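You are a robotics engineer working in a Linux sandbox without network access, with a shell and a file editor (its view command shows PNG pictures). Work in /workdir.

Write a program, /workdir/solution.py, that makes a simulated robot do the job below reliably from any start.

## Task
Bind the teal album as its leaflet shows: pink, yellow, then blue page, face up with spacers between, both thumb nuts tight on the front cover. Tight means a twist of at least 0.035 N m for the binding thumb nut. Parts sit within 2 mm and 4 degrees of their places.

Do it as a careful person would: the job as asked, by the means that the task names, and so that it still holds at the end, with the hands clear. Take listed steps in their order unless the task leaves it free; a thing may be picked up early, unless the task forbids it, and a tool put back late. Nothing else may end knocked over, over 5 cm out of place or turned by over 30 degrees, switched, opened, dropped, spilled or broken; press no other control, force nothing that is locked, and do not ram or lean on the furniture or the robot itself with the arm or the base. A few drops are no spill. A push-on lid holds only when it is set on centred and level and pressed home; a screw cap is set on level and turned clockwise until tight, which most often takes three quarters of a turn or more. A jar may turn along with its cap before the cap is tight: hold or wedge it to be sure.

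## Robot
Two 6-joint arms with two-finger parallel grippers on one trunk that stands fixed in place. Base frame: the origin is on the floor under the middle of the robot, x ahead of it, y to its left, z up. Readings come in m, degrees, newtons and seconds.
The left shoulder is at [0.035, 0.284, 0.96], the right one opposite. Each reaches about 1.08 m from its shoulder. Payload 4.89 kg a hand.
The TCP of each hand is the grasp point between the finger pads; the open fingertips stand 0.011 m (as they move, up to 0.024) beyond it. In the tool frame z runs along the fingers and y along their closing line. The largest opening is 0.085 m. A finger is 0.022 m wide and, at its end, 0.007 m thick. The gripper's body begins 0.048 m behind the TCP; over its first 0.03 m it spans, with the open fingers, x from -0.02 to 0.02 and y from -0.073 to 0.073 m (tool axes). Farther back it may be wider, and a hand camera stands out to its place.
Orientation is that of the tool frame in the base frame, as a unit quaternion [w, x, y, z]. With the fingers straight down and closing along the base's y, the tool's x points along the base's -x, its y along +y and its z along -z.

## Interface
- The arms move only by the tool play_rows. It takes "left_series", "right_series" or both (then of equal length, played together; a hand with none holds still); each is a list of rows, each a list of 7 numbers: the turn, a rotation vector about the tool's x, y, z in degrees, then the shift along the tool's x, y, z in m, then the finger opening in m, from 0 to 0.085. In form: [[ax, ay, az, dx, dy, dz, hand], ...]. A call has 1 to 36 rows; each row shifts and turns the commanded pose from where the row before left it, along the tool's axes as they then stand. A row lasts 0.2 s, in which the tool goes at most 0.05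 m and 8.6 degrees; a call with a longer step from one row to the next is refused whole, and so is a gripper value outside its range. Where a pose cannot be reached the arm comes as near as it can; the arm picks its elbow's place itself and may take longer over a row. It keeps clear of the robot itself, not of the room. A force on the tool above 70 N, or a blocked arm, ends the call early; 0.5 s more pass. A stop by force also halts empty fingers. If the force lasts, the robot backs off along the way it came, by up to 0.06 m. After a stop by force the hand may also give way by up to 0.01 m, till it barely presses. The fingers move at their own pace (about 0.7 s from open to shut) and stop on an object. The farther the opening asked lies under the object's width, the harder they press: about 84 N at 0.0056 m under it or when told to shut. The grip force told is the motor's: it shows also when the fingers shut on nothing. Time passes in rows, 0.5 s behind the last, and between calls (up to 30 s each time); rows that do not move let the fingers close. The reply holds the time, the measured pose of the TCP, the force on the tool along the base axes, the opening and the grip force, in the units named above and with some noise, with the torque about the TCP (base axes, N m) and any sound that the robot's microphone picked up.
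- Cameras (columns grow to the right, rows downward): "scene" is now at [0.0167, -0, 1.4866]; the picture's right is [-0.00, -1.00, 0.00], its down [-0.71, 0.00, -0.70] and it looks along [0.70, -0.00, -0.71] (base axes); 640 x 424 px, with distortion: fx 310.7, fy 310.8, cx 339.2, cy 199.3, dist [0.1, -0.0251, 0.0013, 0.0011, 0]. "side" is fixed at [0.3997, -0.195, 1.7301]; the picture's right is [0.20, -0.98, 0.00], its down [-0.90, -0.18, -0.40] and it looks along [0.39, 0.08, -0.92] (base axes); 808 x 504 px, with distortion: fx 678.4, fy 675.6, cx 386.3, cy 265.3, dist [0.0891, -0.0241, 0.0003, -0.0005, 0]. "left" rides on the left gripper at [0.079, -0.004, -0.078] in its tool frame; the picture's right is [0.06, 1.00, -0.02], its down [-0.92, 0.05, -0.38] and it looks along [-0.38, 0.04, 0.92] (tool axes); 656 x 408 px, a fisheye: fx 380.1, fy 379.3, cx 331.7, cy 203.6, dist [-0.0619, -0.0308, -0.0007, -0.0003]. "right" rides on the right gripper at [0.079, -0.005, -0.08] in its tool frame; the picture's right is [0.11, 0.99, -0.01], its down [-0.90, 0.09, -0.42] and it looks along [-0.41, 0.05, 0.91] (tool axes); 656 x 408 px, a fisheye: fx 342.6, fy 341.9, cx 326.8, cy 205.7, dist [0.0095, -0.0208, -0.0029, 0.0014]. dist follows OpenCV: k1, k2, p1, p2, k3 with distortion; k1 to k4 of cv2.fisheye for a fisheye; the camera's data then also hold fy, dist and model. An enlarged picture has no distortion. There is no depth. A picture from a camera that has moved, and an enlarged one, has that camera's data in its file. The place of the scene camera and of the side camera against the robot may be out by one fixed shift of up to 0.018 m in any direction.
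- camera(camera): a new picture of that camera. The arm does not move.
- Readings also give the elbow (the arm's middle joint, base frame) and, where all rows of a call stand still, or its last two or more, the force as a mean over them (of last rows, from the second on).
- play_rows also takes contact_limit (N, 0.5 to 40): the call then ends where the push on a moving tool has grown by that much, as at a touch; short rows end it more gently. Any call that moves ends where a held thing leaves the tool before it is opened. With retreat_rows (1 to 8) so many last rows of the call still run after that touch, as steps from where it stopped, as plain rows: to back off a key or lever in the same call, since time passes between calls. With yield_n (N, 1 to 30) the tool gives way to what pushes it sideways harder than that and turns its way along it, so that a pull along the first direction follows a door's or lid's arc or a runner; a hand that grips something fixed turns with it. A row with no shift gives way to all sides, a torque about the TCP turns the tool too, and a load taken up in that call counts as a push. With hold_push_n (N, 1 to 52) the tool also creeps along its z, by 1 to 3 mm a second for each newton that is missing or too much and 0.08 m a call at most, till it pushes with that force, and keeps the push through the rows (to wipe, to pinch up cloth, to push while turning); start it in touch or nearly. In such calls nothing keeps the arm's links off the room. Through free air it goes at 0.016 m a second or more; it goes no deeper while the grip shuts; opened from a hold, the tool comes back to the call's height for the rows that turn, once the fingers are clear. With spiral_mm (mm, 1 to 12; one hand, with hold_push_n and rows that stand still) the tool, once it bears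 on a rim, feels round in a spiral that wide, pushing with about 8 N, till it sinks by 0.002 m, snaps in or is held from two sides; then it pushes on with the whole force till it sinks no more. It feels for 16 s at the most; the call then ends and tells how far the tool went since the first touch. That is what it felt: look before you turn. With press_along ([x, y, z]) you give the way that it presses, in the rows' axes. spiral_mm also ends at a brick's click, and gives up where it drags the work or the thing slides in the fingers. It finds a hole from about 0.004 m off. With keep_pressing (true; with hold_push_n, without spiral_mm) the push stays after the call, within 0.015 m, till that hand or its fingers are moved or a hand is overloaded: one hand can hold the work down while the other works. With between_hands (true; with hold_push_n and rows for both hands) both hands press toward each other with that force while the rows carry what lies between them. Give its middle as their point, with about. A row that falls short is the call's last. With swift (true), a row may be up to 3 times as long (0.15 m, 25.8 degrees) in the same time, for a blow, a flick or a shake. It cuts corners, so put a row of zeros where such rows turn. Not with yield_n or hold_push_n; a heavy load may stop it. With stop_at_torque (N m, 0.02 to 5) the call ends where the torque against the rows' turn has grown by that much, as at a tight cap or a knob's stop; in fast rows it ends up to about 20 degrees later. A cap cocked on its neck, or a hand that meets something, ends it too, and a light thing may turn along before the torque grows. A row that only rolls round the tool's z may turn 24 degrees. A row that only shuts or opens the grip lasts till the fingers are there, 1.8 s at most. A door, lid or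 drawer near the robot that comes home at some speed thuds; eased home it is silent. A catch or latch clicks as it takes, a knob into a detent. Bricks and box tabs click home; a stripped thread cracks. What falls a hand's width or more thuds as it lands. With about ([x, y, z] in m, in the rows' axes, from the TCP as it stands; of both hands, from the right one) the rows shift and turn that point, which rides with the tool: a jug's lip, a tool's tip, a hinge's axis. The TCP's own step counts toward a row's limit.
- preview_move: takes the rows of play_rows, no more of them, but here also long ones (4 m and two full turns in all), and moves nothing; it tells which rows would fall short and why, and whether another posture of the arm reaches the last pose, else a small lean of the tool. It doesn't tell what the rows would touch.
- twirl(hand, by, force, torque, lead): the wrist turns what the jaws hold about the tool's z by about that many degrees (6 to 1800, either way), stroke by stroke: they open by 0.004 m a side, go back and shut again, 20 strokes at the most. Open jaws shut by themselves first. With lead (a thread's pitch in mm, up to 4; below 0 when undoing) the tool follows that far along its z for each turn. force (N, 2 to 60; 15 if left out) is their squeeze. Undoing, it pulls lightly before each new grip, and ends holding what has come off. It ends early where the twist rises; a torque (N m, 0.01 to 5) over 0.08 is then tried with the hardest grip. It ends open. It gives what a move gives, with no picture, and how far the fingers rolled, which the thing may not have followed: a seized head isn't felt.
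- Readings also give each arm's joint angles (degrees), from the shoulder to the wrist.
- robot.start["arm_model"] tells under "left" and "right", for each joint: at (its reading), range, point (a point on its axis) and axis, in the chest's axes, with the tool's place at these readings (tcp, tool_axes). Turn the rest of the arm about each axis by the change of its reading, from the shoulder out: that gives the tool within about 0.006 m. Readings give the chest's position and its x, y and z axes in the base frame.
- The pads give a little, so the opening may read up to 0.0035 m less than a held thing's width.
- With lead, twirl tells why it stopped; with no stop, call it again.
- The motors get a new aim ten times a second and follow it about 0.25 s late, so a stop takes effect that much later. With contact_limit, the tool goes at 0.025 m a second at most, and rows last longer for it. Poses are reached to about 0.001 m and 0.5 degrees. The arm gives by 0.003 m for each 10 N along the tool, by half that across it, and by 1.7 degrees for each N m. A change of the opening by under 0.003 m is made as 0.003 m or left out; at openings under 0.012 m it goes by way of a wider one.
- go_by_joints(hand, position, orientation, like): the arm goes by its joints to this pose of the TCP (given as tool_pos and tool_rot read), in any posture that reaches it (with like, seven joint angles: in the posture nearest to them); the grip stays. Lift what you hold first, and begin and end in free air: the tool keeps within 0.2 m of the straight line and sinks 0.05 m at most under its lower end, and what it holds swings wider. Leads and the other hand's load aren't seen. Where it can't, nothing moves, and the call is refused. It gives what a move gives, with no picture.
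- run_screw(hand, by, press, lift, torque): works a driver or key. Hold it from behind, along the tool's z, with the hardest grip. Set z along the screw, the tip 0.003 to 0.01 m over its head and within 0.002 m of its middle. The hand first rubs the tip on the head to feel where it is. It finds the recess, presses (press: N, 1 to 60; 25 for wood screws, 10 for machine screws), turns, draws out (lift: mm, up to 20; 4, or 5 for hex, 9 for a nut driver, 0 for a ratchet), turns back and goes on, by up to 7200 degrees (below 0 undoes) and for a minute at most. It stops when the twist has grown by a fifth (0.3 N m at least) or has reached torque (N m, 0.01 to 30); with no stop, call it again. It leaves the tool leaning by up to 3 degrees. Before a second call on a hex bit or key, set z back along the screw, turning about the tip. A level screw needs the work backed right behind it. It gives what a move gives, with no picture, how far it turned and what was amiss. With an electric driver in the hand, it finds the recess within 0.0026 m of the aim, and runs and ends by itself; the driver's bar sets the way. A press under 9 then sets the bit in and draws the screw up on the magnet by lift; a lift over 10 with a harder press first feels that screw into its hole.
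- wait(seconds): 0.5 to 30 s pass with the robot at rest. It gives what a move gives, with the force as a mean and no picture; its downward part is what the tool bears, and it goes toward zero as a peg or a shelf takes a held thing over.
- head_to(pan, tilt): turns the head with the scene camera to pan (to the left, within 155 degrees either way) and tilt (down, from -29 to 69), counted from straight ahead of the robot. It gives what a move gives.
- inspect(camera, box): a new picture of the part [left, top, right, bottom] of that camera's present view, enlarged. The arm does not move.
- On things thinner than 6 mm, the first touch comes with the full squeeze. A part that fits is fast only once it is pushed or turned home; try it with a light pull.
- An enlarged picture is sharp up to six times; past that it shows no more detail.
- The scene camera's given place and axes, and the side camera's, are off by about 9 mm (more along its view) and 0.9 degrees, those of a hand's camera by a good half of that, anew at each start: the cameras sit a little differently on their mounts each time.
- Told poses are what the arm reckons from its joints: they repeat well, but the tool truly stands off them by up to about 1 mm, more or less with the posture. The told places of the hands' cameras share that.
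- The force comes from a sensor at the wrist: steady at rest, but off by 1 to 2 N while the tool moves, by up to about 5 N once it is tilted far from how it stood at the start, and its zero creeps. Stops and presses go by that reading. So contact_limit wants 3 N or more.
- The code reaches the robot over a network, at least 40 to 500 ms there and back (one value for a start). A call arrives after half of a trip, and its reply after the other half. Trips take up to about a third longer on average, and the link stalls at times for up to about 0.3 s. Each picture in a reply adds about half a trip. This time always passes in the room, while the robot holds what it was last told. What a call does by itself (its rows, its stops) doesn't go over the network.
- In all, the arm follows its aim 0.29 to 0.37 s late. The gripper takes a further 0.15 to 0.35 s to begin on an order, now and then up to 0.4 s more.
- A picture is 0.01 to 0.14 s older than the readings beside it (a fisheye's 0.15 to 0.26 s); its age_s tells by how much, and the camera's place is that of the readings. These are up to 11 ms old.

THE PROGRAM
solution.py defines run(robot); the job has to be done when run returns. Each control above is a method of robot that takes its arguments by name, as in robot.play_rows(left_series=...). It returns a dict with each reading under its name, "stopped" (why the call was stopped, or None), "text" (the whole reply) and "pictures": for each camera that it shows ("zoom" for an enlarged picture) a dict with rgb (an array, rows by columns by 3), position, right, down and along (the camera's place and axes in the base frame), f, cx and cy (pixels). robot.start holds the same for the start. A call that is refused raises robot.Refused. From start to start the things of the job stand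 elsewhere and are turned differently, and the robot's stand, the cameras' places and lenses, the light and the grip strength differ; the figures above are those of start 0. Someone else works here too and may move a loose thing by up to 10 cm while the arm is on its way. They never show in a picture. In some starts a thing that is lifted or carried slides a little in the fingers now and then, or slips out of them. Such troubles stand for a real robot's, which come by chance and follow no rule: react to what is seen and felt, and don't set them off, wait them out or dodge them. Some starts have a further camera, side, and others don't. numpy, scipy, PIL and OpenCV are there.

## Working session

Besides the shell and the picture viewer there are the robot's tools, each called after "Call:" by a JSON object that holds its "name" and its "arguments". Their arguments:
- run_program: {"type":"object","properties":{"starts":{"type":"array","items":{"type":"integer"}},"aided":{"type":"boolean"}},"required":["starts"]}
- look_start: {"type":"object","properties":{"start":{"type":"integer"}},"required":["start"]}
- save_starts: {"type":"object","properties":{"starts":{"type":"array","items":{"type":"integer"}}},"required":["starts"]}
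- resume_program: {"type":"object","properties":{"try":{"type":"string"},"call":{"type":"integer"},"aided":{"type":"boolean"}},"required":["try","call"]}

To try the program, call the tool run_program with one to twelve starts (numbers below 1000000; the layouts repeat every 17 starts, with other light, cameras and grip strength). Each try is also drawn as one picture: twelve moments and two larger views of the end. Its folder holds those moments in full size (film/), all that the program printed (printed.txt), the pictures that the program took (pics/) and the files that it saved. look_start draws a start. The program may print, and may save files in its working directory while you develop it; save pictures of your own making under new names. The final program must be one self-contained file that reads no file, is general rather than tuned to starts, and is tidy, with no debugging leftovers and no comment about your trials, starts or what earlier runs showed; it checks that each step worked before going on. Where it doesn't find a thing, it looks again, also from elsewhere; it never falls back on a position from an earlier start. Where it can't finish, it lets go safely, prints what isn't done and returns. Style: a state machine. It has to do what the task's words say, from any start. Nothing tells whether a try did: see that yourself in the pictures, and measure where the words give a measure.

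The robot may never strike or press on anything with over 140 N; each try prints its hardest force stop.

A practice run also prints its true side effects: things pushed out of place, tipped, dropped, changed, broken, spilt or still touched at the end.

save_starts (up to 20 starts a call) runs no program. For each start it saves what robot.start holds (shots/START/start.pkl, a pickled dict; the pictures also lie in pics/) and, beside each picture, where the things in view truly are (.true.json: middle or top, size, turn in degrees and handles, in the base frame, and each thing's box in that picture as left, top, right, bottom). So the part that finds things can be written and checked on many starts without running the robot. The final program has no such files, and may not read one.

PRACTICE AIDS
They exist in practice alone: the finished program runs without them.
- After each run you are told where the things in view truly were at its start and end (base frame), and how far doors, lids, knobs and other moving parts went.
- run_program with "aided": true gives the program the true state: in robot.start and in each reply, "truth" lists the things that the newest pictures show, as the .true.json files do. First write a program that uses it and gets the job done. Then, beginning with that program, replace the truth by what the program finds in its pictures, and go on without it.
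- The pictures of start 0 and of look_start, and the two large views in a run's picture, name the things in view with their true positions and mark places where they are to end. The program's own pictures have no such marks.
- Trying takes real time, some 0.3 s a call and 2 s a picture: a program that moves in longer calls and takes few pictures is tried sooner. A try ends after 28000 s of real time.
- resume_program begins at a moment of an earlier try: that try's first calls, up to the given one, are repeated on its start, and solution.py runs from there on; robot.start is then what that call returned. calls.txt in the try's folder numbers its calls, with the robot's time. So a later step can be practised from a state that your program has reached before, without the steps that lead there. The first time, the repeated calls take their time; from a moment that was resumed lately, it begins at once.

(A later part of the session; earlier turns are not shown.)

```bash
cd /workdir; cat src/80_job.py | sed -n 1,520p
```

```text
# ---------------------------------------------------------------- the job

class State(Enum):
    ORIENT = auto()
    CALIBRATE = auto()
    SURVEY = auto()
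    CHOOSE = auto()
    SEARCH = auto()
    EXAMINE = auto()
    GRASP = auto()
    NUDGE = auto()
    STAND_UP = auto()
    ALIGN = auto()
    SET_DOWN = auto()
    THREAD = auto()
    MOUNT = auto()
    TUG = auto()
    REGRIP = auto()
    SCREW = auto()
    TIGHTEN = auto()
    VERIFY = auto()
    RELOCATE = auto()
    RECOVER = auto()
    FINISH = auto()
    GIVE_UP = auto()
    END = auto()


class Setback(Exception):
    """A step did not go as it should."""


class Job:
    """The state machine. Each state is a method that returns the next state."""

    # Distance, turn from the arm's own side, slant, side slant and place in the picture (up, right).
    CALIBRATION_VIEWS = ((0.32, 0, 18, 0, 5, 0), (0.3, -15, 15, 15, 10, 28), (0.2, -65, 20, 0, 8, 0),
                         (0.21, -20, 38, 0, 4, 0), (0.2, 0, 20, 18, 8, -10), (0.2, 10, 20, -18, 8, 10),
                         (0.3, 15, 15, -15, 10, -28), (0.2, 65, 18, 0, 8, 0), (0.3, 100, 12, 0, 16, 0))
    # A held part's distance from the camera is its least sure measure, so further tries vary it.
    DISTANCE_TRIALS = (0, -0.0025, 0.0025)
    MAX_SETBACKS = 12
    MAX_STROKES = 26

    def __init__(self, robot):
        self.robot = robot
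        self.arms = [Arm(robot, side) for side in ("right", "left")]
        self.arm = None
        self.facing, self.head_tilt = robot.start["head pan, tilt"]
        self.park_height = max(arm.pose.p[2] for arm in self.arms) + 0.1
        self.overview = self.cover = self.bench = None
        self.part = self.close_view = self.hold = self.held_width = self.seat = None
        self.setbacks, self.failed_grasps, self.threadings = 0, [], 0
        self.surveyed = self.lost = False
        self.press_share, self.strokes, self.tight = 1, 0, False

    def run(self):
        state = State.ORIENT
        while state is not State.END:
            state = self.step(state)

    def step(self, state):
        if self.setbacks > self.MAX_SETBACKS:
            state = State.GIVE_UP
        try:
            return getattr(self, state.name.lower())()
        except (Setback, self.robot.Refused) as trouble:
            print(f"{state.name}, {self.wanted}: {trouble}")
            self.setbacks += 1
            return State.END if state is State.GIVE_UP else State.RECOVER

    @property
    def remaining(self):
        return STEPS[len(self.bench.fitted):] if self.bench else STEPS

    @property
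    def wanted(self):
        return (self.remaining or STEPS[-1:])[0]

    @property
    def shape(self):
        return self.bench.kit[self.wanted]

    @property
    def candidates(self):
        return [part for part in self.bench.parts if part.kind == self.wanted]

    @property
    def ready_arms(self):
        return [arm for arm in self.arms if arm.calibrated]

    # -- moving and looking

    @staticmethod
    def expect_free(stopped):
        if stopped:
            raise Setback(f"the arm stopped ({stopped})")

    def park(self, arm):
        place = Pose(None, arm.base + 0.5 * level(self.facing + 45 * np.sign(arm.base[1])))
        self.arm = arm
        self.travel(arm.with_roll(place.at_height(self.park_height).p, -UP, 0), rest=0)
        self.arm = None

    def use(self, arm):
        """Only one arm is over the table at a time."""
        if self.arm not in (None, arm):
            self.park(self.arm)
        self.arm = arm

    def cleared(self, pose):
        """The pose, moved so that the hand and its load pass over the posts and before the leaflet."""
        arm, bench = self.arm, self.bench
        if self.cover is None:
            return arm.drawn_in(pose.at_height(self.park_height))
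        centres, radii = arm.body(pose)
        points = pose(fingertips(max(arm.width, arm.opening), fingertip_reach(min(arm.width, arm.opening))))
        if self.hold:
            points = np.vstack([points, (pose @ self.hold)(self.shape.corners)])
        centres, radii = np.vstack([centres, points]), np.append(radii, np.zeros(len(points)))
        shift = UP * max(0, self.cover.p[2] + PASSING_HEIGHT - (centres[:, 2] - radii).min())
        if bench:
            shift += bench.leaflet_normal * max(0, 0.003 - bench.leaflet_room(centres + shift, radii))
        return arm.drawn_in(pose.shifted(shift))

    def travel(self, target, rest=4):
        way = [self.cleared(pose) for pose in [self.arm.aim] + self.arm.path(self.arm.aim, target, 0.036)]
        self.expect_free(self.arm.move(*way, target, step=0.045, rest=rest))
        self.arm.reconcile()

    def look_at(self, target, distance, margin, arms=None, aside=0, slant=14, raised=None):
        """Take the nearest hand that can see a place there, and return its picture."""
        arms = sorted(arms or self.ready_arms, key=lambda a: norm(a.base - target) - 0.1 * (a is self.arm))
        for lean, arm in itertools.product(range(slant, 55, 10), arms):
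            pose = arm.viewpoint(target, distance, bearing(arm.base - target) + aside, lean, 0, raised or 35 * distance)
            if self.bench.admits(arm, pose):
                self.use(arm)
                if not self.hold:
                    arm.opening = MAX_OPENING
                self.travel(self.cleared(pose))
                return arm.look(target, margin)
        return None

    def back_off(self, distance, direction=UP):
        """Draw the hand straight out of where it is."""
        self.expect_free(self.arm.move(self.arm.drawn_in(self.arm.aim.shifted(direction * distance)), step=0.012))

    def let_go(self):
        self.arm.set_opening(max(self.arm.width, self.held_width) + RELEASE)
        self.hold = None

    def rise_over_posts(self):
        arm = self.arm
        lowest = arm.aim(fingertips(arm.width, fingertip_reach(arm.width)))[:, 2].min()
        self.back_off(max(0.0, self.cover.p[2] + PASSING_HEIGHT - lowest))

    # -- getting to know the work place

    def orient(self):
        """Find the mat and the cover in its middle with the scene camera."""
        for swerve in (0, -20, 20, -45, 45):
            self.facing = float(np.clip(self.robot.start["head pan, tilt"][0] + swerve, -55, 55))
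            for arm in self.arms:
                self.park(arm)
            self.robot.head_to(pan=self.facing, tilt=self.head_tilt)
            view = View(self.robot.camera(camera="scene")["pictures"]["scene"])
            outlines = find_mat(view)
            if outlines:
                self.overview = (view, *outlines)
                self.cover = at_cover_size(view, *enclosing_rectangle(view.on_level(outlines[1], 0)))
                return State.CALIBRATE
        print("The mat with the album's parts is not in sight.")
        return State.GIVE_UP

    def sight_cover(self, arm):
        sightings = []
        for distance, aside, *angles in self.CALIBRATION_VIEWS:
            pose = arm.viewpoint(self.cover.p, distance, bearing(arm.base - self.cover.p) + aside, *angles)
            pose = arm.drawn_in(pose) if not sightings or norm(arm.drawn_in(pose).p - pose.p) < 0.03 else None
            if pose:
                self.travel(self.cleared(pose))
                view = arm.look(self.cover(box_corners((-0.065, -0.05, 0), (0.065, 0.05, 0.02))),
                                0.015 if sightings else 0.12)
                seen = cover_dots(view, self.cover)
                if not sightings and seen:
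                    self.cover = at_cover_size(view, *seen[:2])
                    view = arm.look(self.cover.p, 0.1)
                    seen = cover_dots(view, self.cover)
                if seen:
                    sightings.append((view, *seen))
                elif not sightings:
                    break
        if len(sightings) < 6:
            raise Setback("the cover was not seen from enough sides")
        return sightings

    def calibrate(self):
        """Find how each hand camera sits, and with that the album's place and size."""
        arms = sorted(self.arms, key=lambda a: norm(a.base - self.cover.p))
        for arm in reversed(arms):
            if arm.calibrated or (arm is not arms[0] and norm((arm.base - self.cover.p)[:2]) > 0.92):
                continue
            self.use(arm)
            sightings = self.sight_cover(arm)
            error, height, disagreement = solve_camera_error(sightings)
            if disagreement > 0.001:
                raise Setback("the pictures of the cover disagree")
            arm.camera_error, arm.calibrated = error, True
            arm.colour_cast = np.median([colour_cast(*sighting[:3]) for sighting in sightings], 0)
            self.cover = self.cover.at_height(height)
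            views = [view.recalibrated(arm) for view, *_ in sightings]
            self.bench = measure_bench(views, self.cover, *self.overview) or self.bench
        if self.bench is None:
            arms[0].forget_calibration()
            raise Setback("no posts were seen on the cover")
        return State.SURVEY

    def note(self, found):
        """Add newly seen parts to those that are known, leaving out what is on the posts."""
        bench = self.bench
        loose = [part for part in found if bench.is_loose(part)]
        bench.parts = distinct(loose + bench.parts)

    def wanted_in(self, view, around, radius, rises=(0,)):
        """Parts of the wanted kind in a picture, however they lie."""
        return [part for part in find_fallen(view, self.bench.kit, self.wanted, around, radius, rises)
                if not (part.toppled and self.bench.behind_post(view, part))]

    def survey(self):
        """Look over the whole mat and its surroundings."""
        bench, views = self.bench, []
        bench.parts = []
        spots = [bench.mat((x * bench.mat_size[0], 0, 0)) for x in (-0.42, 0, 0.42)]
        for spot in sorted(spots, key=lambda p: norm(p - (self.arm or self.arms[0]).base)):
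            view = self.look_at(spot, 0.38, 0.25)
            if view:
                views.append(view.without_thin_lines())
                self.note(find_parts(view, bench.kit, self.remaining, spot, 0.25))
        bench.mat, bench.mat_size = fit_rectangle(views, bench.mat, bench.mat_size, (0.018, 0.008, 0.003), 0.6)
        self.surveyed = True
        return State.CHOOSE

    def search(self):
        """Look for a part of the wanted kind that is not yet known, beginning where one was last seen."""
        bench = self.bench
        known, self.lost = self.candidates, False
        last = self.part.middle if self.part else bench.album.p
        spots = [bench.mat((x * bench.mat_size[0], y, 0)) for x in (-0.56, -0.28, 0, 0.28, 0.56) for y in (-0.1, 0.08)]
        spots = [np.append(last[:2], bench.mat.p[2])] + sorted(spots, key=lambda p: norm(p - last))
        for spot in spots[:4] if known else spots:
            view = self.look_at(spot, 0.3, 0.19, aside=(0, 35, -35)[self.setbacks % 3])
            if view:
                rises = (0, 0.015, 0.03, 0.043) if norm(spot - bench.album.p) < 0.25 else (0,)
                self.note(self.wanted_in(view, spot, 0.19, rises))
            for part in self.candidates:
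                if part.score > 0.7 and not any(map(part.is_same, known)):
                    self.part = part
                    return State.EXAMINE
        self.setbacks += 0 if known else 3
        raise Setback("it is nowhere to be seen")

    # -- picking a part up

    def choose(self):
        """Choose the handiest part of the wanted kind, or one that is in the way."""
        bench = self.bench
        if not self.remaining:
            return State.FINISH
        if not self.surveyed:
            return State.SURVEY
        if self.lost or not self.candidates:
            return State.SEARCH
        self.part = min(self.candidates, key=lambda part: (
            part.score < 0.7, not bench.is_in_the_way(part), plan_grasp(bench, self.ready_arms, part, self.failed_grasps)[0]))
        return State.EXAMINE

    def examine(self):
        """Take a close look at the chosen part."""
        bench, shape, part = self.bench, self.shape, self.part
        _, grasp = plan_grasp(bench, self.ready_arms, part, self.failed_grasps)
        place, margin = part.middle, norm(shape.high - shape.low) / 2 + 0.025
        view = self.look_at(place, 0.21, margin, grasp and [grasp.arm], slant=4 if part.toppled else 14)
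        bench.forget(part)
        seen = [refit([view], part, (4, 4, 0.004, 0.004))] if view and not part.toppled else []
        if view and not any(other.score > 0.9 for other in seen):
            seen += self.wanted_in(view, place - UP * shape.thickness, margin)
        seen = [other for other in distinct(seen) if other.score > 0.68 and bench.is_loose(other)]
        if not seen:
            self.lost = True
            raise Setback("it is not where it was seen")
        self.part, self.close_view = bench.settled(min(seen, key=lambda other: norm(other.middle - place)), view), view
        bench.forget(self.part)
        self.note([self.part])
        return State.STAND_UP if self.part.toppled else State.GRASP

    def lower_to(self, target, normal=UP):
        """Feel down to a pose from just above it. Returns by how much the fingers stayed short of it."""
        arm = self.arm
        self.expect_free(arm.settle(target.shifted(normal * 0.013), -0.008 * normal))
        arm.feel(-normal, (arm.pose.p - target.p) @ normal, 0.0012)
        return (arm.pose.p - target.p) @ normal

    def close_on(self, width):
        """Shut the fingers and check that they hold something this wide."""
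        arm, opening = self.arm, self.arm.opening
        arm.set_opening(0)
        if not -0.004 < arm.width - width < 0.002:
            arm.set_opening(opening)
            raise Setback("the fingers did not close on it")
        self.held_width = arm.width

    def grasp(self):
        """Bring the open fingers over the part, look once more, go down and close."""
        bench, shape, part = self.bench, self.shape, self.part
        _, grasp = plan_grasp(bench, [self.arm], part, self.failed_grasps)
        if shape.kind == SPACER and (grasp is None or len(self.failed_grasps) > 2):
            return State.NUDGE
        if grasp is None:
            raise Setback("there is no way to grasp it")
        arm = self.arm
        arm.opening = grasp.opening
        self.travel((part.pose @ grasp.hold.inverse()).shifted(part.pose.R[:, 2] * APPROACH))
        view = arm.look(part.pose(shape.corners), 0.008)
        seen = refit([self.close_view, view], part, (0.1 if shape.kind == NUT else 4, 3, 0.003, 0.003))
        seen = refit([view], seen, (0.1, 1, 0.001, 0.0003), (0.0015, 0.0006))
        if seen.score < 0.55:
            raise Setback("it is no longer between the fingers")
        self.part = bench.settled(seen, view)
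        self.failed_grasps.append(grasp.name)
        normal = self.part.pose.R[:, 2]
        if grasp.depth - self.lower_to(self.part.pose @ grasp.hold.inverse(), normal) < LEAST_DEPTH:
            raise Setback("a finger landed on something")
        self.close_on(grasp.width)
        self.failed_grasps.pop()
        bench.forget(part)
        self.hold, self.threadings = arm.pose.inverse() @ self.part.pose, 0
        self.back_off(APPROACH)
        return State.ALIGN

    def nudge(self):
        """With shut fingers, shove a spacer that the jaws cannot get round to where they can."""
        self.setbacks, self.failed_grasps = self.setbacks + 1, []
        plan = plan_nudge(self.bench, self.ready_arms, self.part)
        if plan is None:
            raise Setback("there is no way to get at it")
        arm, poses, moved = plan
        print('nudge', arm.side, 'lean', round(180 - poses[0].tilt), 'turn', round(moved.pose.angle_to(self.part.pose)), 'way', ((poses[-1].p - poses[0].p) * 1e3).round())
        self.use(arm)
        arm.opening = 0
        self.travel(poses[0].shifted(UP * APPROACH))
        self.lower_to(poses[0])
        way = [pose.shifted(arm.aim.p - poses[0].p) for pose in poses]
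        arm.move(*way, step=0.003, rest=2, contact_limit=12)
        self.bench.forget(self.part)
        self.part = moved
        self.back_off(APPROACH)
        return State.EXAMINE

    def stand_up(self):
        """Take a nut that lies on its side and tip it onto its face."""
        bench, shape = self.bench, self.shape
        self.setbacks += 1
        ground = bench.heights(self.part.pose([-UP * shape.thickness / 2]), self.part, 0)[0]
        plan = plan_stand_up(bench, [self.arm] + self.ready_arms, Part(shape, self.part.pose.at_height(ground + shape.high[0])))
        if plan is None:
            raise Setback("there is no way to get at it")
        arm, take, leave = plan
        self.use(arm)
        arm.opening = 2 * shape.high[0] + RELEASE
        self.travel(take.shifted(UP * APPROACH))
        self.lower_to(take)
        self.close_on(2 * shape.high[0])
        self.expect_free(arm.move(take.shifted(UP * 0.02), leave.shifted(UP * 0.02), step=0.01))
        self.lower_to(leave.shifted(UP * 0.001))
        self.let_go()
        self.back_off(APPROACH)
        return State.EXAMINE

    def set_down(self):
        """Lay the part on a free place on the mat, to take it anew from there."""
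        arm, bench, shape = self.arm, self.bench, self.shape
        places = (place for place in bench.free_places(shape) if bench.admits(arm, place @ self.hold.inverse()))
        place = min(itertools.islice(places, 0, 24, 3), default=None,
                    key=lambda place: plan_grasp(bench, self.ready_arms, Part(shape, place))[0])
        if place is None:
            raise Setback("there is no free place to set it down")
        pose = place @ self.hold.inverse()
        self.travel(pose.shifted(UP * 0.02), rest=1)
        if arm.feel(-UP, 0.021, 0.0012):
            self.back_off(0.001)
        self.let_go()
        self.back_off(APPROACH)
        self.part, self.seat = Part(shape, place), None
        self.setbacks += 1
        return State.EXAMINE

    # -- putting it on the posts

    def align(self):
        """See the held part and the posts in one picture."""
        arm, bench, shape = self.arm, self.bench, self.shape
        for side in (-1, 1, -1):
            seat = plan_seat(bench, arm, shape, self.hold)
            if seat is None or self.threadings == len(self.DISTANCE_TRIALS):
                return State.SET_DOWN
            self.travel(self.cleared(sighting_pose(bench, shape, hover_pose(bench, shape, seat, self.hold), side)))
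            tips = seat.at_height(bench.tip_height)(shape.holes)
            held = Part(shape, arm.pose @ self.hold)
            views = [arm.look(held.pose(shape.corners), 0.008)] if shape.knob else []
            views.append(arm.look(np.vstack([tips, held.pose(1.6 * shape.holes)]), 0.016))
            held = refit(views, held, (1, 0.1, 0.002, 0.0005) if shape.kind == NUT else (4, 4, 0.004, 0.003))
            print('held', round(held.score, 2))
            if held.score < 0.55:
                return State.SET_DOWN if arm.width > 0.5 * self.held_width else State.RECOVER
            self.hold = views[-1].tool.inverse() @ held.pose
            if shape.kind == NUT and plan_seat(bench, arm, shape, self.hold) is None:
                return State.SET_DOWN
            if shape.kind == NUT:
                found = find_tip(views[-1], bench.kit, tips[0], 0.008)
                album = bench.album.shifted(found[0][1] - tips[0]) if found else None
            else:
                album = find_posts(views[-1], bench.kit, bench.album, 0.009)
            if album:
                self.seat = album @ bench.album.inverse() @ seat
                bench.album = album
                return State.MOUNT if shape.kind == NUT else State.THREAD
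        return State.RELOCATE

    def pushed_up(self):
        """Whether the held part is bent or tipped up out of its place in the fingers."""
        shape = self.shape
        view = self.arm.look((self.arm.pose @ self.hold)(1.7 * shape.holes), 0.012)
        held = view.tool @ self.hold
        seen = fit_edges([view], shape.outline, held, (3, 1, 0.001, 0.003))
        print('rise', ((seen(shape.holes) - held(shape.holes))[:, 2]*1e3).round(1), edge_support(view, shape.outline, seen))
        return ((seen(shape.holes) - held(shape.holes))[:, 2].max() > 0.0015
                or edge_support(view, shape.outline, seen)[0] < 0.5)

    def rub_on(self, ledge, radius):
        """Rub the held part on a ledge at this height, so that its holes slip over it."""
        above = self.seat.at_height(ledge + self.shape.thickness + 0.001)
        self.expect_free(self.arm.move(above @ self.hold.inverse(), step=0.0025, contact_limit=6)
                         or self.arm.rub(above.p, radius, 0.004))

    def work_past(self, ledge, unloaded):
        for radius in (0.001, 0.0016):
            self.rub_on(ledge, radius)
            print('rub', radius, round(self.arm.force[2] - unloaded,1))
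            if self.arm.force[2] - unloaded < 2.5 and not self.pushed_up():
                return
        raise Setback("it is caught on the posts")

    def thread(self):
        """Work the part over both tips and past the shoulders below the threads, and seat it."""
        arm, bench, shape = self.arm, self.bench, self.shape
        trial = self.DISTANCE_TRIALS[self.threadings] * self.seat.R @ unit(self.hold.inverse()(arm.camera.p))
        self.seat, self.threadings = self.seat.shifted(trial * (1, 1, 0)), self.threadings + 1
        self.expect_free(arm.settle(hover_pose(bench, shape, self.seat, self.hold), -0.006 * UP))
        unloaded = arm.force[2]
        self.work_past(bench.tip_height + trial[2], unloaded)
        self.work_past(bench.tip_height + trial[2] - bench.kit.thread_length, unloaded)
        if arm.feel(-UP, (arm.aim @ self.hold).p[2] - self.seat.p[2] - 0.0005, 0.0022, limit=5):
            gap = (arm.pose @ self.hold).p[2] - self.seat.p[2]
            if gap > 0.003:
                raise Setback(f"it stuck {1000 * gap:.0f} mm above its seat")
            self.back_off(0.0012)
        self.let_go()
        self.rise_over_posts()
        return State.VERIFY

    def mount(self):
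        """Feel the height of the tip with the nut's underside, then work the nut over it."""
        arm, shape = self.arm, self.shape
        self.hold = Pose(swing(self.hold.R[:, 2], -UP) @ self.hold.R, self.hold.p)
        self.threadings += 1
        hover = hover_pose(self.bench, shape, self.seat, self.hold)
        self.expect_free(arm.move(hover @ Pose(None, (0, 0.005, 0)), step=0.012, rest=2))
        if not arm.feel(-UP, HOVER + 0.005, 0.0008, limit=3):
            raise Setback("the post was not felt")
        tip = (arm.pose @ self.hold).p[2] - shape.thickness
        self.back_off(HOVER)
        self.expect_free(arm.settle(hover, -0.006 * UP))
        self.press_share, self.strokes = 1, 0
        for radius in (0.001, 0.0016):
            self.rub_on(tip, radius)
            arm.feel(-UP, 0.006, 0.0008)
            print('mount', round(1e3*((arm.pose @ self.hold).p[2] - shape.thickness - tip),1), 'tip', round(1e3*(tip - self.bench.tip_height),1))
            if (arm.pose @ self.hold).p[2] - shape.thickness < tip - 0.0016:
                return State.SCREW
        raise Setback("it did not go over the tip")

    def tug(self):
        """Lift the nut off its post a little. If the post comes along, the thread has caught after all."""
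        arm, tip = self.arm, self.seat.at_height(self.bench.tip_height).p
        self.back_off(0.02)
        if find_tip(arm.look(tip, 0.016), self.bench.kit, tip, 0.008):
            return State.ALIGN
        arm.feel(-UP, 0.022, 0.0012)
        self.press_share, self.strokes = 1, 0
        return State.SCREW

    def regrip(self):
        """Come down round a nut that is on its post but not yet tight."""
        arm, bench = self.arm, self.bench
        place = self.seat.at_height(turning_height(self.shape, self.seat)).p
        poses = [arm.with_roll(place, -UP, roll) for roll in (-120, -60, 0, 60)]
        pose = next((pose for pose in poses if bench.admits(arm, pose)), None)
        if pose is None:
            raise Setback("it is out of reach")
        arm.opening = self.held_width + RELEASE
        self.travel(pose.shifted(UP * APPROACH))
        self.expect_free(arm.settle(pose.shifted(UP * 0.018), -0.006 * UP) or arm.feel(-UP, 0.018, 0.0012))
        self.press_share, self.strokes = 1, 0
        return State.SCREW

    def bear_down(self, share):
        """Close on the nut and press on it with a share of the grip's force, so that the album does not
        turn along. Returns the shift of the aim."""
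```

```bash
cd /workdir; sed -n 520,680p src/80_job.py; cat src/00_head.py src/10_geometry.py src/20_view.py src/25_fit.py src/28_kit.py
```

```text
        turn along. Returns the shift of the aim."""
        arm = self.arm
        self.hold = None
        if arm.opening:
            self.close_on(2 * self.shape.high[0])
        push = arm.pressing(self.press_share * min(12, share * arm.squeeze))
        self.expect_free(arm.move(arm.aim.shifted(push), rest=2))
        return push

    def ease_off(self, push, axis=(0, 0, 0)):
        """Stop pressing and open round the nut, whose axis passes through this point of the tool.

        Returns whether the pads have held; if they slid down the nut, the next press is lighter."""
        arm = self.arm
        height = turning_height(self.shape, self.seat)
        held = arm.pose.p[2] > height - 0.0028
        if arm.aim.p[2] < arm.pose.p[2] - 0.001:
            self.expect_free(arm.move(arm.aim.shifted(push * (arm.pose.p - arm.aim.p)[2] / push[2])))
        over_nut = Pose(arm.aim.R, arm.pose(axis)).at_height(height)
        self.let_go()
        self.expect_free(arm.move(over_nut))
        if not held:
            self.press_share *= 0.7
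        return held

    def wind_back(self):
        self.expect_free(self.arm.spin(self.bench.roll_range(self.arm, self.arm.aim)[0], 23))
        self.arm.reconcile()

    def screw(self):
        """Run the nut down by one stroke, more slowly as it nears the cover."""
        arm, axis = self.arm, (self.hold or Pose()).p
        self.strokes += 1
        if self.strokes > self.MAX_STROKES:
            raise Setback("it does not come tight")
        end = self.bench.roll_range(arm, arm.aim)[1]
        push = self.bear_down(0.28)
        z0, f0, r0 = arm.pose.p[2], arm.force, arm.roll(arm.pose)
        resisted = arm.spin(end, 8.4 if self.strokes < 7 else 3, arm.aim(axis), stop_at_torque=SEATING_TWIST)
        print('twist', 'roll %.0f %.0f' % (r0, arm.roll(arm.pose)), 'sunk %.1f' % ((z0 - arm.pose.p[2]) * 1e3), f0, arm.force, arm.torque[2], arm.squeeze)
        held = self.ease_off(push, axis)
        self.wind_back()
        return State.TIGHTEN if resisted or not held else State.SCREW

    def tighten(self):
        """Turn the nut on in small steps until the wrist steadily reads a twist well over the one asked for."""
        arm, twists = self.arm, [0] * 8
        zero = np.mean([arm.twist_after(0) for _ in range(5)])
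        push = self.bear_down(0.2)
        while not self.tight and len(twists) < 24:
            twists.append(arm.twist_after(1.5 if twists[-1] < 2 * TIGHT else 0) - zero)
            self.tight = np.mean(twists[-3:]) > 2 * TIGHT or np.mean(twists[-8:]) > 1.4 * TIGHT
        print('twists', round(zero, 3), np.round(twists[8:], 2))
        self.tight = self.ease_off(push) and self.tight
        if not self.tight:
            self.wind_back()
            return State.SCREW
        self.rise_over_posts()
        return State.VERIFY

    def locate_album(self, view):
        """Follow small moves of the album by its posts or, once it is on, by the front cover."""
        bench = self.bench
        if FRONT in bench.fitted:
            top = bench.stack()[-1]
            seen = fit_edges([view], top.shape.outline, top.pose, LEVEL_FREEDOM, (0.009, 0.005, 0.002, 0.001))
            found = edge_support(view, top.shape.outline, seen)[0] > 0.6 and seen.levelled().at_height(bench.album.p[2])
        else:
            found = find_posts(view, bench.kit, bench.album, 0.012)
        bench.album = found or bench.album
        return bool(found)

    def verify(self):
        """See that the part sits in its place on the stack."""
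        bench, shape = self.bench, self.shape
        located = False
        for aside in (0, 45, -45):
            view = self.look_at(bench.stack([shape.kind])[-1].pose((0.04, 0, 0)), 0.22, 0.09, [self.arm], aside,
                                slant=14 if shape.knob and not self.setbacks else 34)
            if not (view and self.locate_album(view)):
                continue
            located, self.seat = True, bench.seat(shape.kind)
            if shape.kind == NUT:
                gap = nut_gap(view, shape, self.seat)
                print('gap', gap)
                done = gap is not None
                if done and not (self.tight and gap < 0.003):
                    self.setbacks, self.tight = self.setbacks + 1, False
                    return State.REGRIP
            else:
                done = lies_at(view, Part(shape, self.seat))
            if done:
                bench.fitted.append(shape.kind)
                self.part, self.seat, self.setbacks, self.failed_grasps = None, None, 0, []
                self.tight = self.lost = False
                return State.CHOOSE
        if not located:
            return State.RELOCATE
        self.part, self.seat, self.lost = Part(shape, self.seat), None, True
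        raise Setback("it is not seen on its seat")

    # -- trouble and ending

    def relocate(self):
        """Find the album again from farther off, looking past whatever is held."""
        arm, bench = self.arm, self.bench
        self.setbacks, self.surveyed = self.setbacks + 1, False
        for aside in (0, 40, -40):
            view = self.look_at(bench.stack()[0].middle, 0.4, 0.19, [arm], aside, raised=33)
            for guess in album_guesses(view, bench.stack(), 0.19) if view else ():
                album = find_posts(arm.look(guess(bench.kit.tips), 0.02), bench.kit, guess, 0.012)
                if album or FRONT in bench.fitted:
                    bench.album = (album or guess).at_height(bench.album.p[2])
                    return State.ALIGN if self.hold else State.VERIFY
        raise Setback("the album is nowhere to be seen")

    def recover(self):
        """Get clear, and go on from what the hand holds."""
        arm = self.arm
        if self.bench is None:
            return State.ORIENT
        if arm is None:
            return State.CHOOSE
        arm.play([], rest=3)
        if self.hold and arm.width < 0.5 * self.held_width:
            self.part, self.hold, self.lost = Part(self.shape, arm.pose @ self.hold), None, True
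        if self.hold and self.seat and self.wanted == NUT and norm((arm.pose @ self.hold).p - self.seat.p) < 0.011:
            return State.TUG
        if not self.hold and not arm.opening:
            self.let_go()
        self.rise_over_posts()
        return State.ALIGN if self.hold else State.VERIFY if self.seat else State.CHOOSE

    def finish(self):
        self.use(None)
        print("The album is bound and both thumb nuts are tight.")
        return State.END

    def give_up(self):
        """Lay down whatever is held and take the hand away."""
        print("Not done:", ", ".join(self.remaining) or "taking the hands clear")
        state = self.bench and self.recover()
        if state is State.TUG:
            self.let_go()
            self.rise_over_posts()
        elif state is State.ALIGN:
            self.set_down()
        self.use(None)
        return State.END


def run(robot):
    Job(robot).run()
import colorsys
import copy
import itertools
from collections import namedtuple
from enum import Enum, auto

import cv2
import numpy as np
from scipy import ndimage
from scipy.optimize import least_squares
from scipy.spatial import ConvexHull, cKDTree
from scipy.spatial.transform import Rotation

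UP = np.array([0.0, 0.0, 1.0])
MAX_OPENING = 0.085
MAX_ROWS = 36

BACK, FRONT, SPACER, NUT = "back cover", "front cover", "spacer", "thumb nut"
PINK, YELLOW, BLUE = "pink page", "yellow page", "blue page"
STEPS = (SPACER, PINK, SPACER, YELLOW, SPACER, BLUE, SPACER, FRONT, NUT, NUT)
HUES = {YELLOW: (40, 80), FRONT: (155, 204), BLUE: (204, 250), PINK: (280, 358)}
COVER_AREA = 0.012
MAT_THICKNESS = 0.006
MAT_TINT = np.array([0.96, 0.97, 1.07])
LEAFLET_LEAN = 24
APPROACH = 0.028
HOVER = 0.004
PASSING_HEIGHT = 0.064
GIVE = 0.00045
RELEASE = 0.009
LEAST_DEPTH = 0.003
NO_WAY = 100
LEVEL_FREEDOM = (0.01, 6, 0.005, 1e-5)
TIGHT = 0.035
SEATING_TWIST = 0.048


# ---------------------------------------------------------------- geometry

def unit(v):
    v = np.asarray(v, float)
    return v / np.linalg.norm(v, axis=-1, keepdims=True)


def norm(v):
    return np.linalg.norm(v, axis=-1)


def bearing(v):
    return np.degrees(np.arctan2(v[1], v[0]))


def level(degrees):
    """The horizontal unit vector with this bearing."""
    return np.array([np.cos(np.radians(degrees)), np.sin(np.radians(degrees)), 0.0])


def angle_between(a, b):
    return np.degrees(np.arccos(np.clip(unit(a) @ unit(b), -1, 1)))


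def turn(axis, degrees):
    return Rotation.from_rotvec(unit(axis) * degrees, degrees=True).as_matrix()


def swing(a, b):
    """The smallest rotation that takes direction a to direction b."""
    axis = np.cross(a, b)
    return np.eye(3) if norm(axis) < 1e-9 else turn(axis, angle_between(a, b))


def pointing_down(heading):
    """Tool axes with the fingers down and the hand camera toward this bearing."""
    x = level(heading)
    return np.column_stack([x, np.cross(x, UP), -UP])


def box_corners(low, high):
    return np.array(list(itertools.product(*zip(low, high))), float)


class Pose:
    """A rigid transform: R holds the axes as columns, p is the origin."""

    def __init__(self, R=None, p=(0, 0, 0)):
        self.R = np.eye(3) if R is None else np.array(R, float)
        self.p = np.array(p, float)

    @staticmethod
    def from_vector(v):
        return Pose(Rotation.from_rotvec(v[:3]).as_matrix(), v[3:6])

    def __matmul__(self, other):
        return Pose(self.R @ other.R, self(other.p))

    def __call__(self, points):
        return np.asarray(points, float) @ self.R.T + self.p

    def inverse(self):
        return Pose(self.R.T, -self.R.T @ self.p)

    def shifted(self, by):
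        return Pose(self.R, self.p + by)

    def at_height(self, z):
        return Pose(self.R, [self.p[0], self.p[1], z])

    def levelled(self):
        return Pose(swing(self.R[:, 2], UP) @ self.R, self.p)

    def angle_to(self, other):
        return np.degrees(Rotation.from_matrix(self.R.T @ other.R).magnitude())

    @property
    def tilt(self):
        return angle_between(self.R[:, 2], UP)

    @property
    def yaw(self):
        return bearing(self.R[:, 0])


HALF_TURN = Pose(turn(UP, 180))


# ---------------------------------------------------------------- pictures

class View:
    """A picture with its camera. A hand camera's view also knows its arm."""

    def __init__(self, picture, arm=None):
        self.rgb = np.asarray(picture["rgb"], np.float32)
        axes = np.column_stack([picture["right"], picture["down"], picture["along"]])
        self.told = Pose(Rotation.from_matrix(axes).as_matrix(), picture["position"])
        self.focal = np.array([picture["f"], picture.get("fy", picture["f"])], float)
        self.centre = np.array([picture["cx"], picture["cy"]], float)
        self.model = picture.get("model")
        self.dist = picture.get("dist")
        self.size = np.array(self.rgb.shape[1::-1])
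        self.clear = np.ones(self.rgb.shape[:2], np.uint8)
        self.pose = self.told
        self.tool = None
        self.cast = np.ones(3)
        if arm is not None:
            self.recalibrated(arm)
            self._mask_fingers(arm.width)

    def recalibrated(self, arm):
        self.pose = self.told @ arm.camera_error
        self.tool = self.told @ arm.camera_told.inverse()
        self.cast = arm.colour_cast
        return self

    def _mask_fingers(self, width):
        for corners in finger_hulls(width):
            outline = cv2.convexHull(np.clip(self.project(self.tool(corners)), -2e4, 2e4).astype(np.int32))
            cv2.fillConvexPoly(self.clear, outline, 0)

    def without_thin_lines(self):
        view = copy.copy(self)
        view.rgb = cv2.morphologyEx(self.rgb, cv2.MORPH_OPEN, np.ones((5, 5), np.uint8))
        return view

    def pixels(self, local):
        """Pixels of points that are given in the camera's own axes."""
        xy = local[..., :2] / np.maximum(local[..., 2:], 1e-4)
        r = np.maximum(norm(xy), 1e-9)[..., None]
        if self.model == "fisheye":
            a = np.arctan(r)
            xy = xy / r * a * (1 + sum(k * a ** (2 * i + 2) for i, k in enumerate(self.dist)))
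        elif self.dist is not None:
            r2 = np.minimum(r * r, 2.5)
            xy = xy * (1 + self.dist[0] * r2 + self.dist[1] * r2 * r2)
        return xy * self.focal + self.centre

    def project(self, points):
        return self.pixels((np.asarray(points, float) - self.pose.p) @ self.pose.R)

    def rays(self, pixels):
        """Directions in the base frame, for any picture but a whole fisheye's."""
        seen = (np.asarray(pixels, float) - self.centre) / self.focal
        xy = seen
        if self.dist is not None:
            for _ in range(8):
                r2 = norm(xy)[..., None] ** 2
                xy = seen / (1 + self.dist[0] * r2 + self.dist[1] * r2 * r2)
        return unit(np.concatenate([xy, np.ones_like(xy[..., :1])], -1)) @ self.pose.R.T

    def on_level(self, pixels, z):
        rays = self.rays(pixels)
        return self.pose.p + rays * (z - self.pose.p[2]) / rays[..., 2:]

    def sample(self, points):
        """Colours at a 2-D array of points, and whether each point is in clear view."""
        px = self.project(points).astype(np.float32)
        colours = cv2.remap(self.rgb, px, None, cv2.INTER_LINEAR, borderMode=cv2.BORDER_REPLICATE)
        return colours, cv2.remap(self.clear, px, None, cv2.INTER_NEAREST) > 0

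    def pixel_size(self, point):
        return norm(np.asarray(point) - self.pose.p) / self.focal[0]


class Plan:
    """A view redrawn as seen straight onto the x-y plane of a frame."""

    def __init__(self, view, frame, half_size, step):
        self.view, self.frame, self.step = view, frame, step
        self.half = np.round(np.broadcast_to(half_size, 2) / step).astype(int)
        grid = np.stack(np.meshgrid(*(np.arange(2 * n + 1) for n in self.half)), -1)
        self.rgb, self.clear = view.sample(self.points(grid))

    def points(self, pixels):
        xy = (np.asarray(pixels, float) - self.half) * self.step
        return self.frame(np.concatenate([xy, np.zeros_like(xy[..., :1])], -1))

    def pixels(self, points):
        return self.frame.inverse()(points)[..., :2] / self.step + self.half


# ---------------------------------------------------------------- fitting outlines to pictures

class Edges:
    """Points along the rim of a face, each with the direction that leaves the face.
    Depending on the light, a rounded rim may show up to `bevel` off its true place."""

    def __init__(self, points, normals, bevel=0.0):
        self.points, self.normals = np.array(points, float), np.array(normals, float)
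        self.bevel = np.broadcast_to(bevel, len(points))

    @staticmethod
    def circle(centre, radius, count=32, hole=False):
        spokes = np.array([level(360 * k / count) for k in range(count)])
        return Edges(centre + radius * spokes, -spokes if hole else spokes)

    @staticmethod
    def polygon(corners, spacing=0.002, bevel=0.0):
        """Corners go anticlockwise."""
        points, normals = [], []
        for a, b in zip(corners, np.roll(corners, -1, 0)):
            for t in np.linspace(0, 1, int(norm(b - a) / spacing) + 2)[1:-1]:
                points.append(a + t * (b - a))
                normals.append(unit(np.cross(b - a, UP)))
        return Edges(points, normals, bevel)

    @staticmethod
    def rectangle(x_low, x_high, width, z=0.0, **options):
        y = width / 2
        return Edges.polygon(np.array([(x_low, -y, z), (x_high, -y, z), (x_high, y, z), (x_low, y, z)]), **options)

    def __add__(self, other):
        return Edges(np.vstack([self.points, other.points]), np.vstack([self.normals, other.normals]),
                     np.append(self.bevel, other.bevel))


def trace_edges(view, edges, pose, reach, share=0.35):
    """Walk off the face at each edge point and find the first clear change of colour.

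    Returns how far along its normal each change lies (nan for none), and which points are in view."""
    points, normals = pose(edges.points), edges.normals @ pose.R.T
    pixel = view.pixel_size(points.mean(0))
    reach = max(reach, 2.5 * pixel) + 2 * pixel
    offsets = np.arange(-reach, reach, pixel / 2)
    walk = points[:, None] + offsets[:, None] * normals[:, None]
    aside = np.cross(normals, pose.R[:, 2])[:, None] * pixel
    samples = [view.sample(walk + k * aside) for k in (-1, 0, 1)]
    colours = np.sqrt(np.mean([c for c, _ in samples], 0) + 8)
    seen = samples[1][1].all(1)
    slope = norm(ndimage.gaussian_filter1d(colours, 1.5, axis=1, order=1, mode="nearest"))
    least = np.maximum(share * slope.max(1, keepdims=True), max(0.05, 4 * np.percentile(slope, 30)))
    peaks = (slope[:, 1:-1] >= slope[:, :-2]) & (slope[:, 1:-1] > slope[:, 2:]) & (slope[:, 1:-1] > least)
    peaks[:, :2] = peaks[:, -2:] = False
    rows, first = np.arange(len(points)), peaks.argmax(1) + 1
    before, top, after = (slope[rows, first + k] for k in (-1, 0, 1))
    exact = offsets[first] + pixel / 4 * (after - before) / np.maximum(2 * top - before - after, 1e-6)
    return np.where(peaks.any(1) & seen, exact, np.nan), seen


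def fit_edges(views, edges, pose, freedom, reaches=(0.003, 0.0015, 0.0007), share=0.35):
    """Move a pose until its edges lie on those in the pictures.

    freedom: how far the pose is expected to be off, as (tilt, turn in degrees; sideways, height in m)."""
    tilt, spin, side, height = freedom
    spread = np.array([*np.radians([tilt, tilt, spin]), side, side, height])
    middle = pose(edges.points.mean(0))

    def moved(x):
        R = Rotation.from_rotvec(x[:3] * spread[:3]).as_matrix()
        return Pose(R @ pose.R, middle + R @ (pose.p - middle) + x[3:6] * spread[3:])

    x = np.zeros(7)
    for reach in reaches:
        now, marks = moved(x), []
        for view in views:
            offsets, _ = trace_edges(view, edges, now, reach, share)
            hit = np.isfinite(offsets)
            points, normals = edges.points[hit], edges.normals[hit]
            along = view.project(now(points + 1e-4 * np.cross(normals, UP))) - view.project(now(points))
            marks.append((view, points, edges.bevel[hit, None] * normals,
                          view.project(now(points + offsets[hit, None] * normals)), unit(along)[:, ::-1] * (1, -1)))

        def gaps(x):
            at = moved(x)
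            return np.concatenate([((v.project(at(p + x[6] * b)) - px) * n).sum(1) for v, p, b, px, n in marks])

        for _ in range(6):
            gap = gaps(x)
            if len(gap) < 8:
                return moved(x)
            slopes = np.column_stack([(gaps(x + 1e-3 * e) - gap) / 1e-3 for e in np.eye(7)])
            width = max(1.0, 2.5 * np.median(np.abs(gap)))
            weighted = slopes.T / (1 + (gap / width) ** 2) ** 2 / (2 * width) ** 2
            x = x - np.linalg.solve(weighted @ slopes + np.eye(7), weighted @ gap + x)
    return moved(x)


def edge_support(view, edges, pose, tolerance=0.0004, share=0.35):
    """The share of the edge points in view that lie on an edge, and the share that is in view."""
    tolerance = max(tolerance, 1.2 * view.pixel_size(pose.p))
    offsets, seen = trace_edges(view, edges, pose, 2 * tolerance, share)
    return np.sum(np.abs(offsets) < tolerance) / max(seen.sum(), 1), seen.mean()


def fit_rectangle(views, frame, size, reaches, share=0.35):
    """Adjust the middle, turn and size of a level rectangle at a known height to the pictures."""
    for reach in reaches:
        edges = Edges.rectangle(-size[0] / 2, size[0] / 2, size[1], spacing=size[0] / 100)
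        sides = edges.normals @ np.array([level(a) for a in (0, 90, 180, 270)]).T > 0.9
        effects = np.tile(np.column_stack([sides, np.cross(edges.points, edges.normals)[:, 2]]), (len(views), 1))
        offsets = np.concatenate([trace_edges(view, edges, frame, reach, share)[0] for view in views])
        hit = np.isfinite(offsets)
        x = least_squares(lambda x: np.r_[effects[hit] @ x - offsets[hit], 0.01 * x] / (0.2 * reach),
                          np.zeros(5), loss="cauchy").x
        frame = frame @ Pose(turn(UP, np.degrees(x[4])), [*(x[:2] - x[2:4]) / 2, 0])
        size = size + x[:2] + x[2:4]
    return frame, size


# ---------------------------------------------------------------- the kit

class Shape:
    """One kind of part. Its frame lies on its top face, midway between its holes, with z up,
    y through both holes and x away from the album's spine. `grips` lists the bearings in that
    frame along which the jaws can close on its handle, with the handle's width there."""

    def __init__(self, kind, thickness, low, high, outline, holes, hole_radius, handle, grips, knob=None):
        self.kind, self.thickness = kind, thickness
        self.low, self.high = np.array(low), np.array(high)
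        self.outline, self.knob = outline, knob
        self.holes, self.hole_radius = np.array(holes, float), hole_radius
        self.rims = [Edges.circle(hole, hole_radius, hole=True) for hole in self.holes]
        self.edges = sum(self.rims, outline)
        self.handle, self.grips = np.array(handle, float), grips
        self.handle_height = self.handle[2] or thickness
        self.middle = np.append((self.low + self.high) / 2, 0)
        self.corners = box_corners((*low, -thickness), (*high, 0))


class Kit:
    """The proportions of the album's parts, at the size that the cover is measured to have."""

    def __init__(self, cover_length):
        mm = self.mm = cover_length / 132
        self.pitch, self.post_height, self.thread_length, self.tip_radius = np.array([56, 50, 9, 1.52]) * mm
        holes = np.array([(0, -28, 0), (0, 28, 0)]) * mm
        self.tips = holes + self.post_height * UP
        knob = np.array([58, 0, 8]) * mm

        def sheet(kind, length, width, thickness, knob_edges, grips):
            low, high = np.array([-10, -width / 2]) * mm, np.array([length - 10, width / 2]) * mm
            return Shape(kind, thickness * mm, low, high, Edges.rectangle(low[0], high[0], width * mm), holes,
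                         3 * mm, knob, [(a, w * mm) for a, w in grips], knob_edges)

        def block(length, width):
            return Edges.rectangle(knob[0] - length / 2 * mm, knob[0] + length / 2 * mm, width * mm, knob[2])

        hexagon = Edges.polygon(knob + 15.8 * mm * np.array([level(a) for a in range(0, 360, 60)]))
        any_way = range(0, 180, 10)
        shapes = [
            sheet(PINK, 127, 94, 2, Edges.circle(knob, 13.8 * mm), [(a, 27.6) for a in any_way]),
            sheet(YELLOW, 127, 94, 2, hexagon, [(a, 27.4) for a in (30, 90, 150)]),
            sheet(BLUE, 127, 94, 2, block(24, 24), [(0, 24), (90, 24)]),
            sheet(FRONT, 132, 100, 3, block(52, 26), [(0, 52), (90, 26)]),
            sheet(BACK, 132, 100, 3, None, []),
            Shape(SPACER, 8 * mm, (-9 * mm, -47 * mm), (9 * mm, 47 * mm),
                  Edges.rectangle(-9 * mm, 9 * mm, 94 * mm, spacing=0.0015, bevel=0.0003),
                  holes, 3 * mm, (0, 0, 0), [(0, 18 * mm)]),
            Shape(NUT, 11 * mm, (-8 * mm, -8 * mm), (8 * mm, 8 * mm), Edges.circle(np.zeros(3), 7.9 * mm, 47),
                  [(0, 0, 0)], 2.6 * mm, (0, 0, 0), [(a, 16 * mm) for a in any_way]),
        ]
        self.shapes = {shape.kind: shape for shape in shapes}

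    def __getitem__(self, kind):
        return self.shapes[kind]


class Part:
    """A part as last seen."""

    def __init__(self, shape, pose, score=1.0):
        self.shape, self.pose, self.score = shape, pose, score

    @property
    def kind(self):
        return self.shape.kind

    @property
    def middle(self):
        return self.pose(self.shape.middle)

    @property
    def toppled(self):
        return self.pose.tilt > 75

    def is_same(self, other):
        return other is not None and self.kind == other.kind and norm((self.middle - other.middle)[:2]) < 0.011

    def levelled(self):
        pose = self.pose.levelled()
        return Part(self.shape, pose.shifted(self.middle - pose(self.shape.middle)), self.score)
```

```bash
cd /workdir; for d in runs/023_*; do echo == $d; grep -hE "twists|gap|mount|nudge" $d/notes.txt | cut -c1-200; done
```

```text
== runs/023_start10
   > mount -2.1 tip -0.9
   #384 stopped in row 20 (right hand): the torque grew by the amount asked; the commanded pose is now the mea
   > twists 0.002 [0.05 0.05 0.07 0.07 0.06 0.06 0.06]
   > gap 0.0009455018783696145
   > mount -2.0 tip -1.0
   #499 stopped in row 24 (right hand): the torque grew by the amount asked; the commanded pose is now the mea
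   > twists -0.008 [0.05 0.05 0.05 0.05 0.06 0.06 0.21]
   > gap 0.0019080040950654187
== runs/023_start17
   > nudge right lean 25 turn 0 way [-6.  3.  0.]
   > mount -2.1 tip -0.3
   #374 stopped in row 15 (right hand): the torque grew by the amount asked; the commanded pose is now the mea
   > twists -0.016 [0.03 0.25]
   > gap 0.0004609292301233081
   > mount -2.0 tip -0.7
   #477 stopped in row 18 (right hand): the torque grew by the amount asked; the commanded pose is now the mea
   > twists -0.022 [0.05 0.24]
   > gap 0.0006453110036285237
== runs/023_start2
   > mount -2.5 tip -0.3
   #356 stopped in row 28 (left hand): the torque grew by the amount asked; the commanded pose is now the meas
   > twists 0.004 [0.15 0.11]
   > gap 0.0005261086564024575
   > mount -2.9 tip 0.9
   #450 stopped in row 26 (left hand): the torque grew by the amount asked; the commanded pose is now the meas
   > twists 0.01 [0.12 0.1 ]
   > gap 0.0009346213656634683
== runs/023_start22
   > nudge right lean 25 turn 0 way [-5.  5.  0.]
   > nudge right lean 45 turn 61 way [-16. -73.   0.]
   > mount -3.8 tip 0.0
   #407 stopped in row 28 (right hand): the torque grew by the amount asked; the commanded pose is now the mea
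   > twists 0.0 [0.03 0.12 0.07]
   > gap 0.0011897988763238665
   > mount -3.7 tip -0.3
   #492 stopped in row 32 (right hand): the torque grew by the amount asked; the commanded pose is now the mea
   > twists -0.008 [0.06 0.09 0.08]
   > gap 0.0001678386757806294
== runs/023_start24
   > nudge right lean 35 turn 0 way [-4. -5.  0.]
   > mount -2.1 tip -0.9
   #369 stopped in row 4 (left hand): the torque grew by the amount asked; the commanded pose is now the measu
   > twists -0.004 [0.05 0.05 0.07 0.04 0.04 0.05 0.05 0.07]
   > gap 0.00021166289455964993
   > mount -2.1 tip -0.9
   #486 stopped in row 5 (right hand): the torque grew by the amount asked; the commanded pose is now the meas
   > twists 0.004 [0.07 0.07 0.07 0.1 ]
   > gap 0.0015104411390070016
== runs/023_start26
   > mount -3.4 tip -0.8
   #397 stopped in row 33 (left hand): the torque grew by the amount asked; the commanded pose is now the meas
   > twists -0.012 [0.04 0.21]
   > gap 0.0011623460184900791
   > mount -3.4 tip -0.1
   #493 stopped in row 32 (right hand): the torque grew by the amount asked; the commanded pose is now the mea
   > twists -0.014 [0.03 0.03 0.18]
   > gap 0.0008002486305294099
== runs/023_start30
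   > mount -2.5 tip -0.3
   #407 stopped in row 9 (right hand): the torque grew by the amount asked; the commanded pose is now the meas
   > twists 0.016 [0.04 0.03 0.04 0.04 0.03 0.21]
   > gap 0.0012118045693128021
   > mount -2.5 tip -0.1
   #514 stopped in row 13 (right hand): the torque grew by the amount asked; the commanded pose is now the mea
   > twists 0.016 [0.03 0.11 0.09]
   > gap 0.002057680315195154
== runs/023_start32
   > nudge right lean 0 turn 27 way [11.  6.  0.]
   > mount -3.6 tip -0.9
   #390 stopped in row 29 (right hand): the torque grew by the amount asked; the commanded pose is now the mea
   > twists -0.006 [0.31]
   > gap 0.0012021268110302685
   > mount -3.6 tip -0.2
   #474 stopped in row 24 (right hand): the torque grew by the amount asked; the commanded pose is now the mea
   > twists -0.01 [0.05 0.05 0.03 0.13 0.1 ]
   > gap 0.0009381112983066764
== runs/023_start33
   > mount -2.5 tip -1.5
   #368 stopped in row 32 (right hand): the torque grew by the amount asked; the commanded pose is now the mea
   > twists -0.038 [0.27]
   > gap 0.001200842747241082
   > mount -2.4 tip -0.9
   #469 stopped in row 36 (right hand): the torque grew by the amount asked; the commanded pose is now the mea
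   > twists -0.05 [0.15 0.06 0.17]
   > gap 0.0008692638824079335
== runs/023_start4
   > mount -3.9 tip -0.3
   #346 stopped in row 15 (left hand): the torque grew by the amount asked; the commanded pose is now the meas
   > twists 0.014 [0.03 0.04 0.13 0.08]
   > gap 0.000838597670383856
   > mount -3.6 tip -0.3
   #433 stopped in row 14 (right hand): the torque grew by the amount asked; the commanded pose is now the mea
   > twists 0.016 [0.15 0.11]
   > gap 0.0009732166541140952
== runs/023_start6
   > mount -3.0 tip -1.0
   #342 stopped in row 34 (right hand): the torque grew by the amount asked; the commanded pose is now the mea
   > twists 0.04 [0.05 0.25]
   > gap 0.00047440065839610135
   > mount -3.1 tip -0.1
   #435 stopped in row 35 (left hand): the torque grew by the amount asked; the commanded pose is now the meas
   > twists 0.004 [0.16 0.1 ]
   > gap 0.0009432107334641504
== runs/023_start8
   > mount -2.5 tip -0.4
   #355 stopped in row 11 (left hand): the torque grew by the amount asked; the commanded pose is now the meas
   > twists -0.004 [ 0.01  0.   -0.01 -0.01 -0.01 -0.01  0.   -0.02  0.    0.02 -0.02  0.01
   #388 stopped in row 12 (left hand): the torque grew by the amount asked; the commanded pose is now the meas
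   > twists -0.002 [-0.01 -0.01  0.01  0.02  0.    0.01  0.01  0.    0.02  0.   -0.02  0.
   #431 stopped in row 3 (left hand): the torque grew by the amount asked; the commanded pose is now the measu
   > twists -0.02 [0.05 0.1  0.05 0.08]
   > gap 0.000694996587316643
   > mount -2.8 tip -0.4
   #535 stopped in row 13 (left hand): the torque grew by the amount asked; the commanded pose is now the meas
   > twists -0.032 [0.09 0.06 0.07]
   > gap 0.0009423181439482953
```

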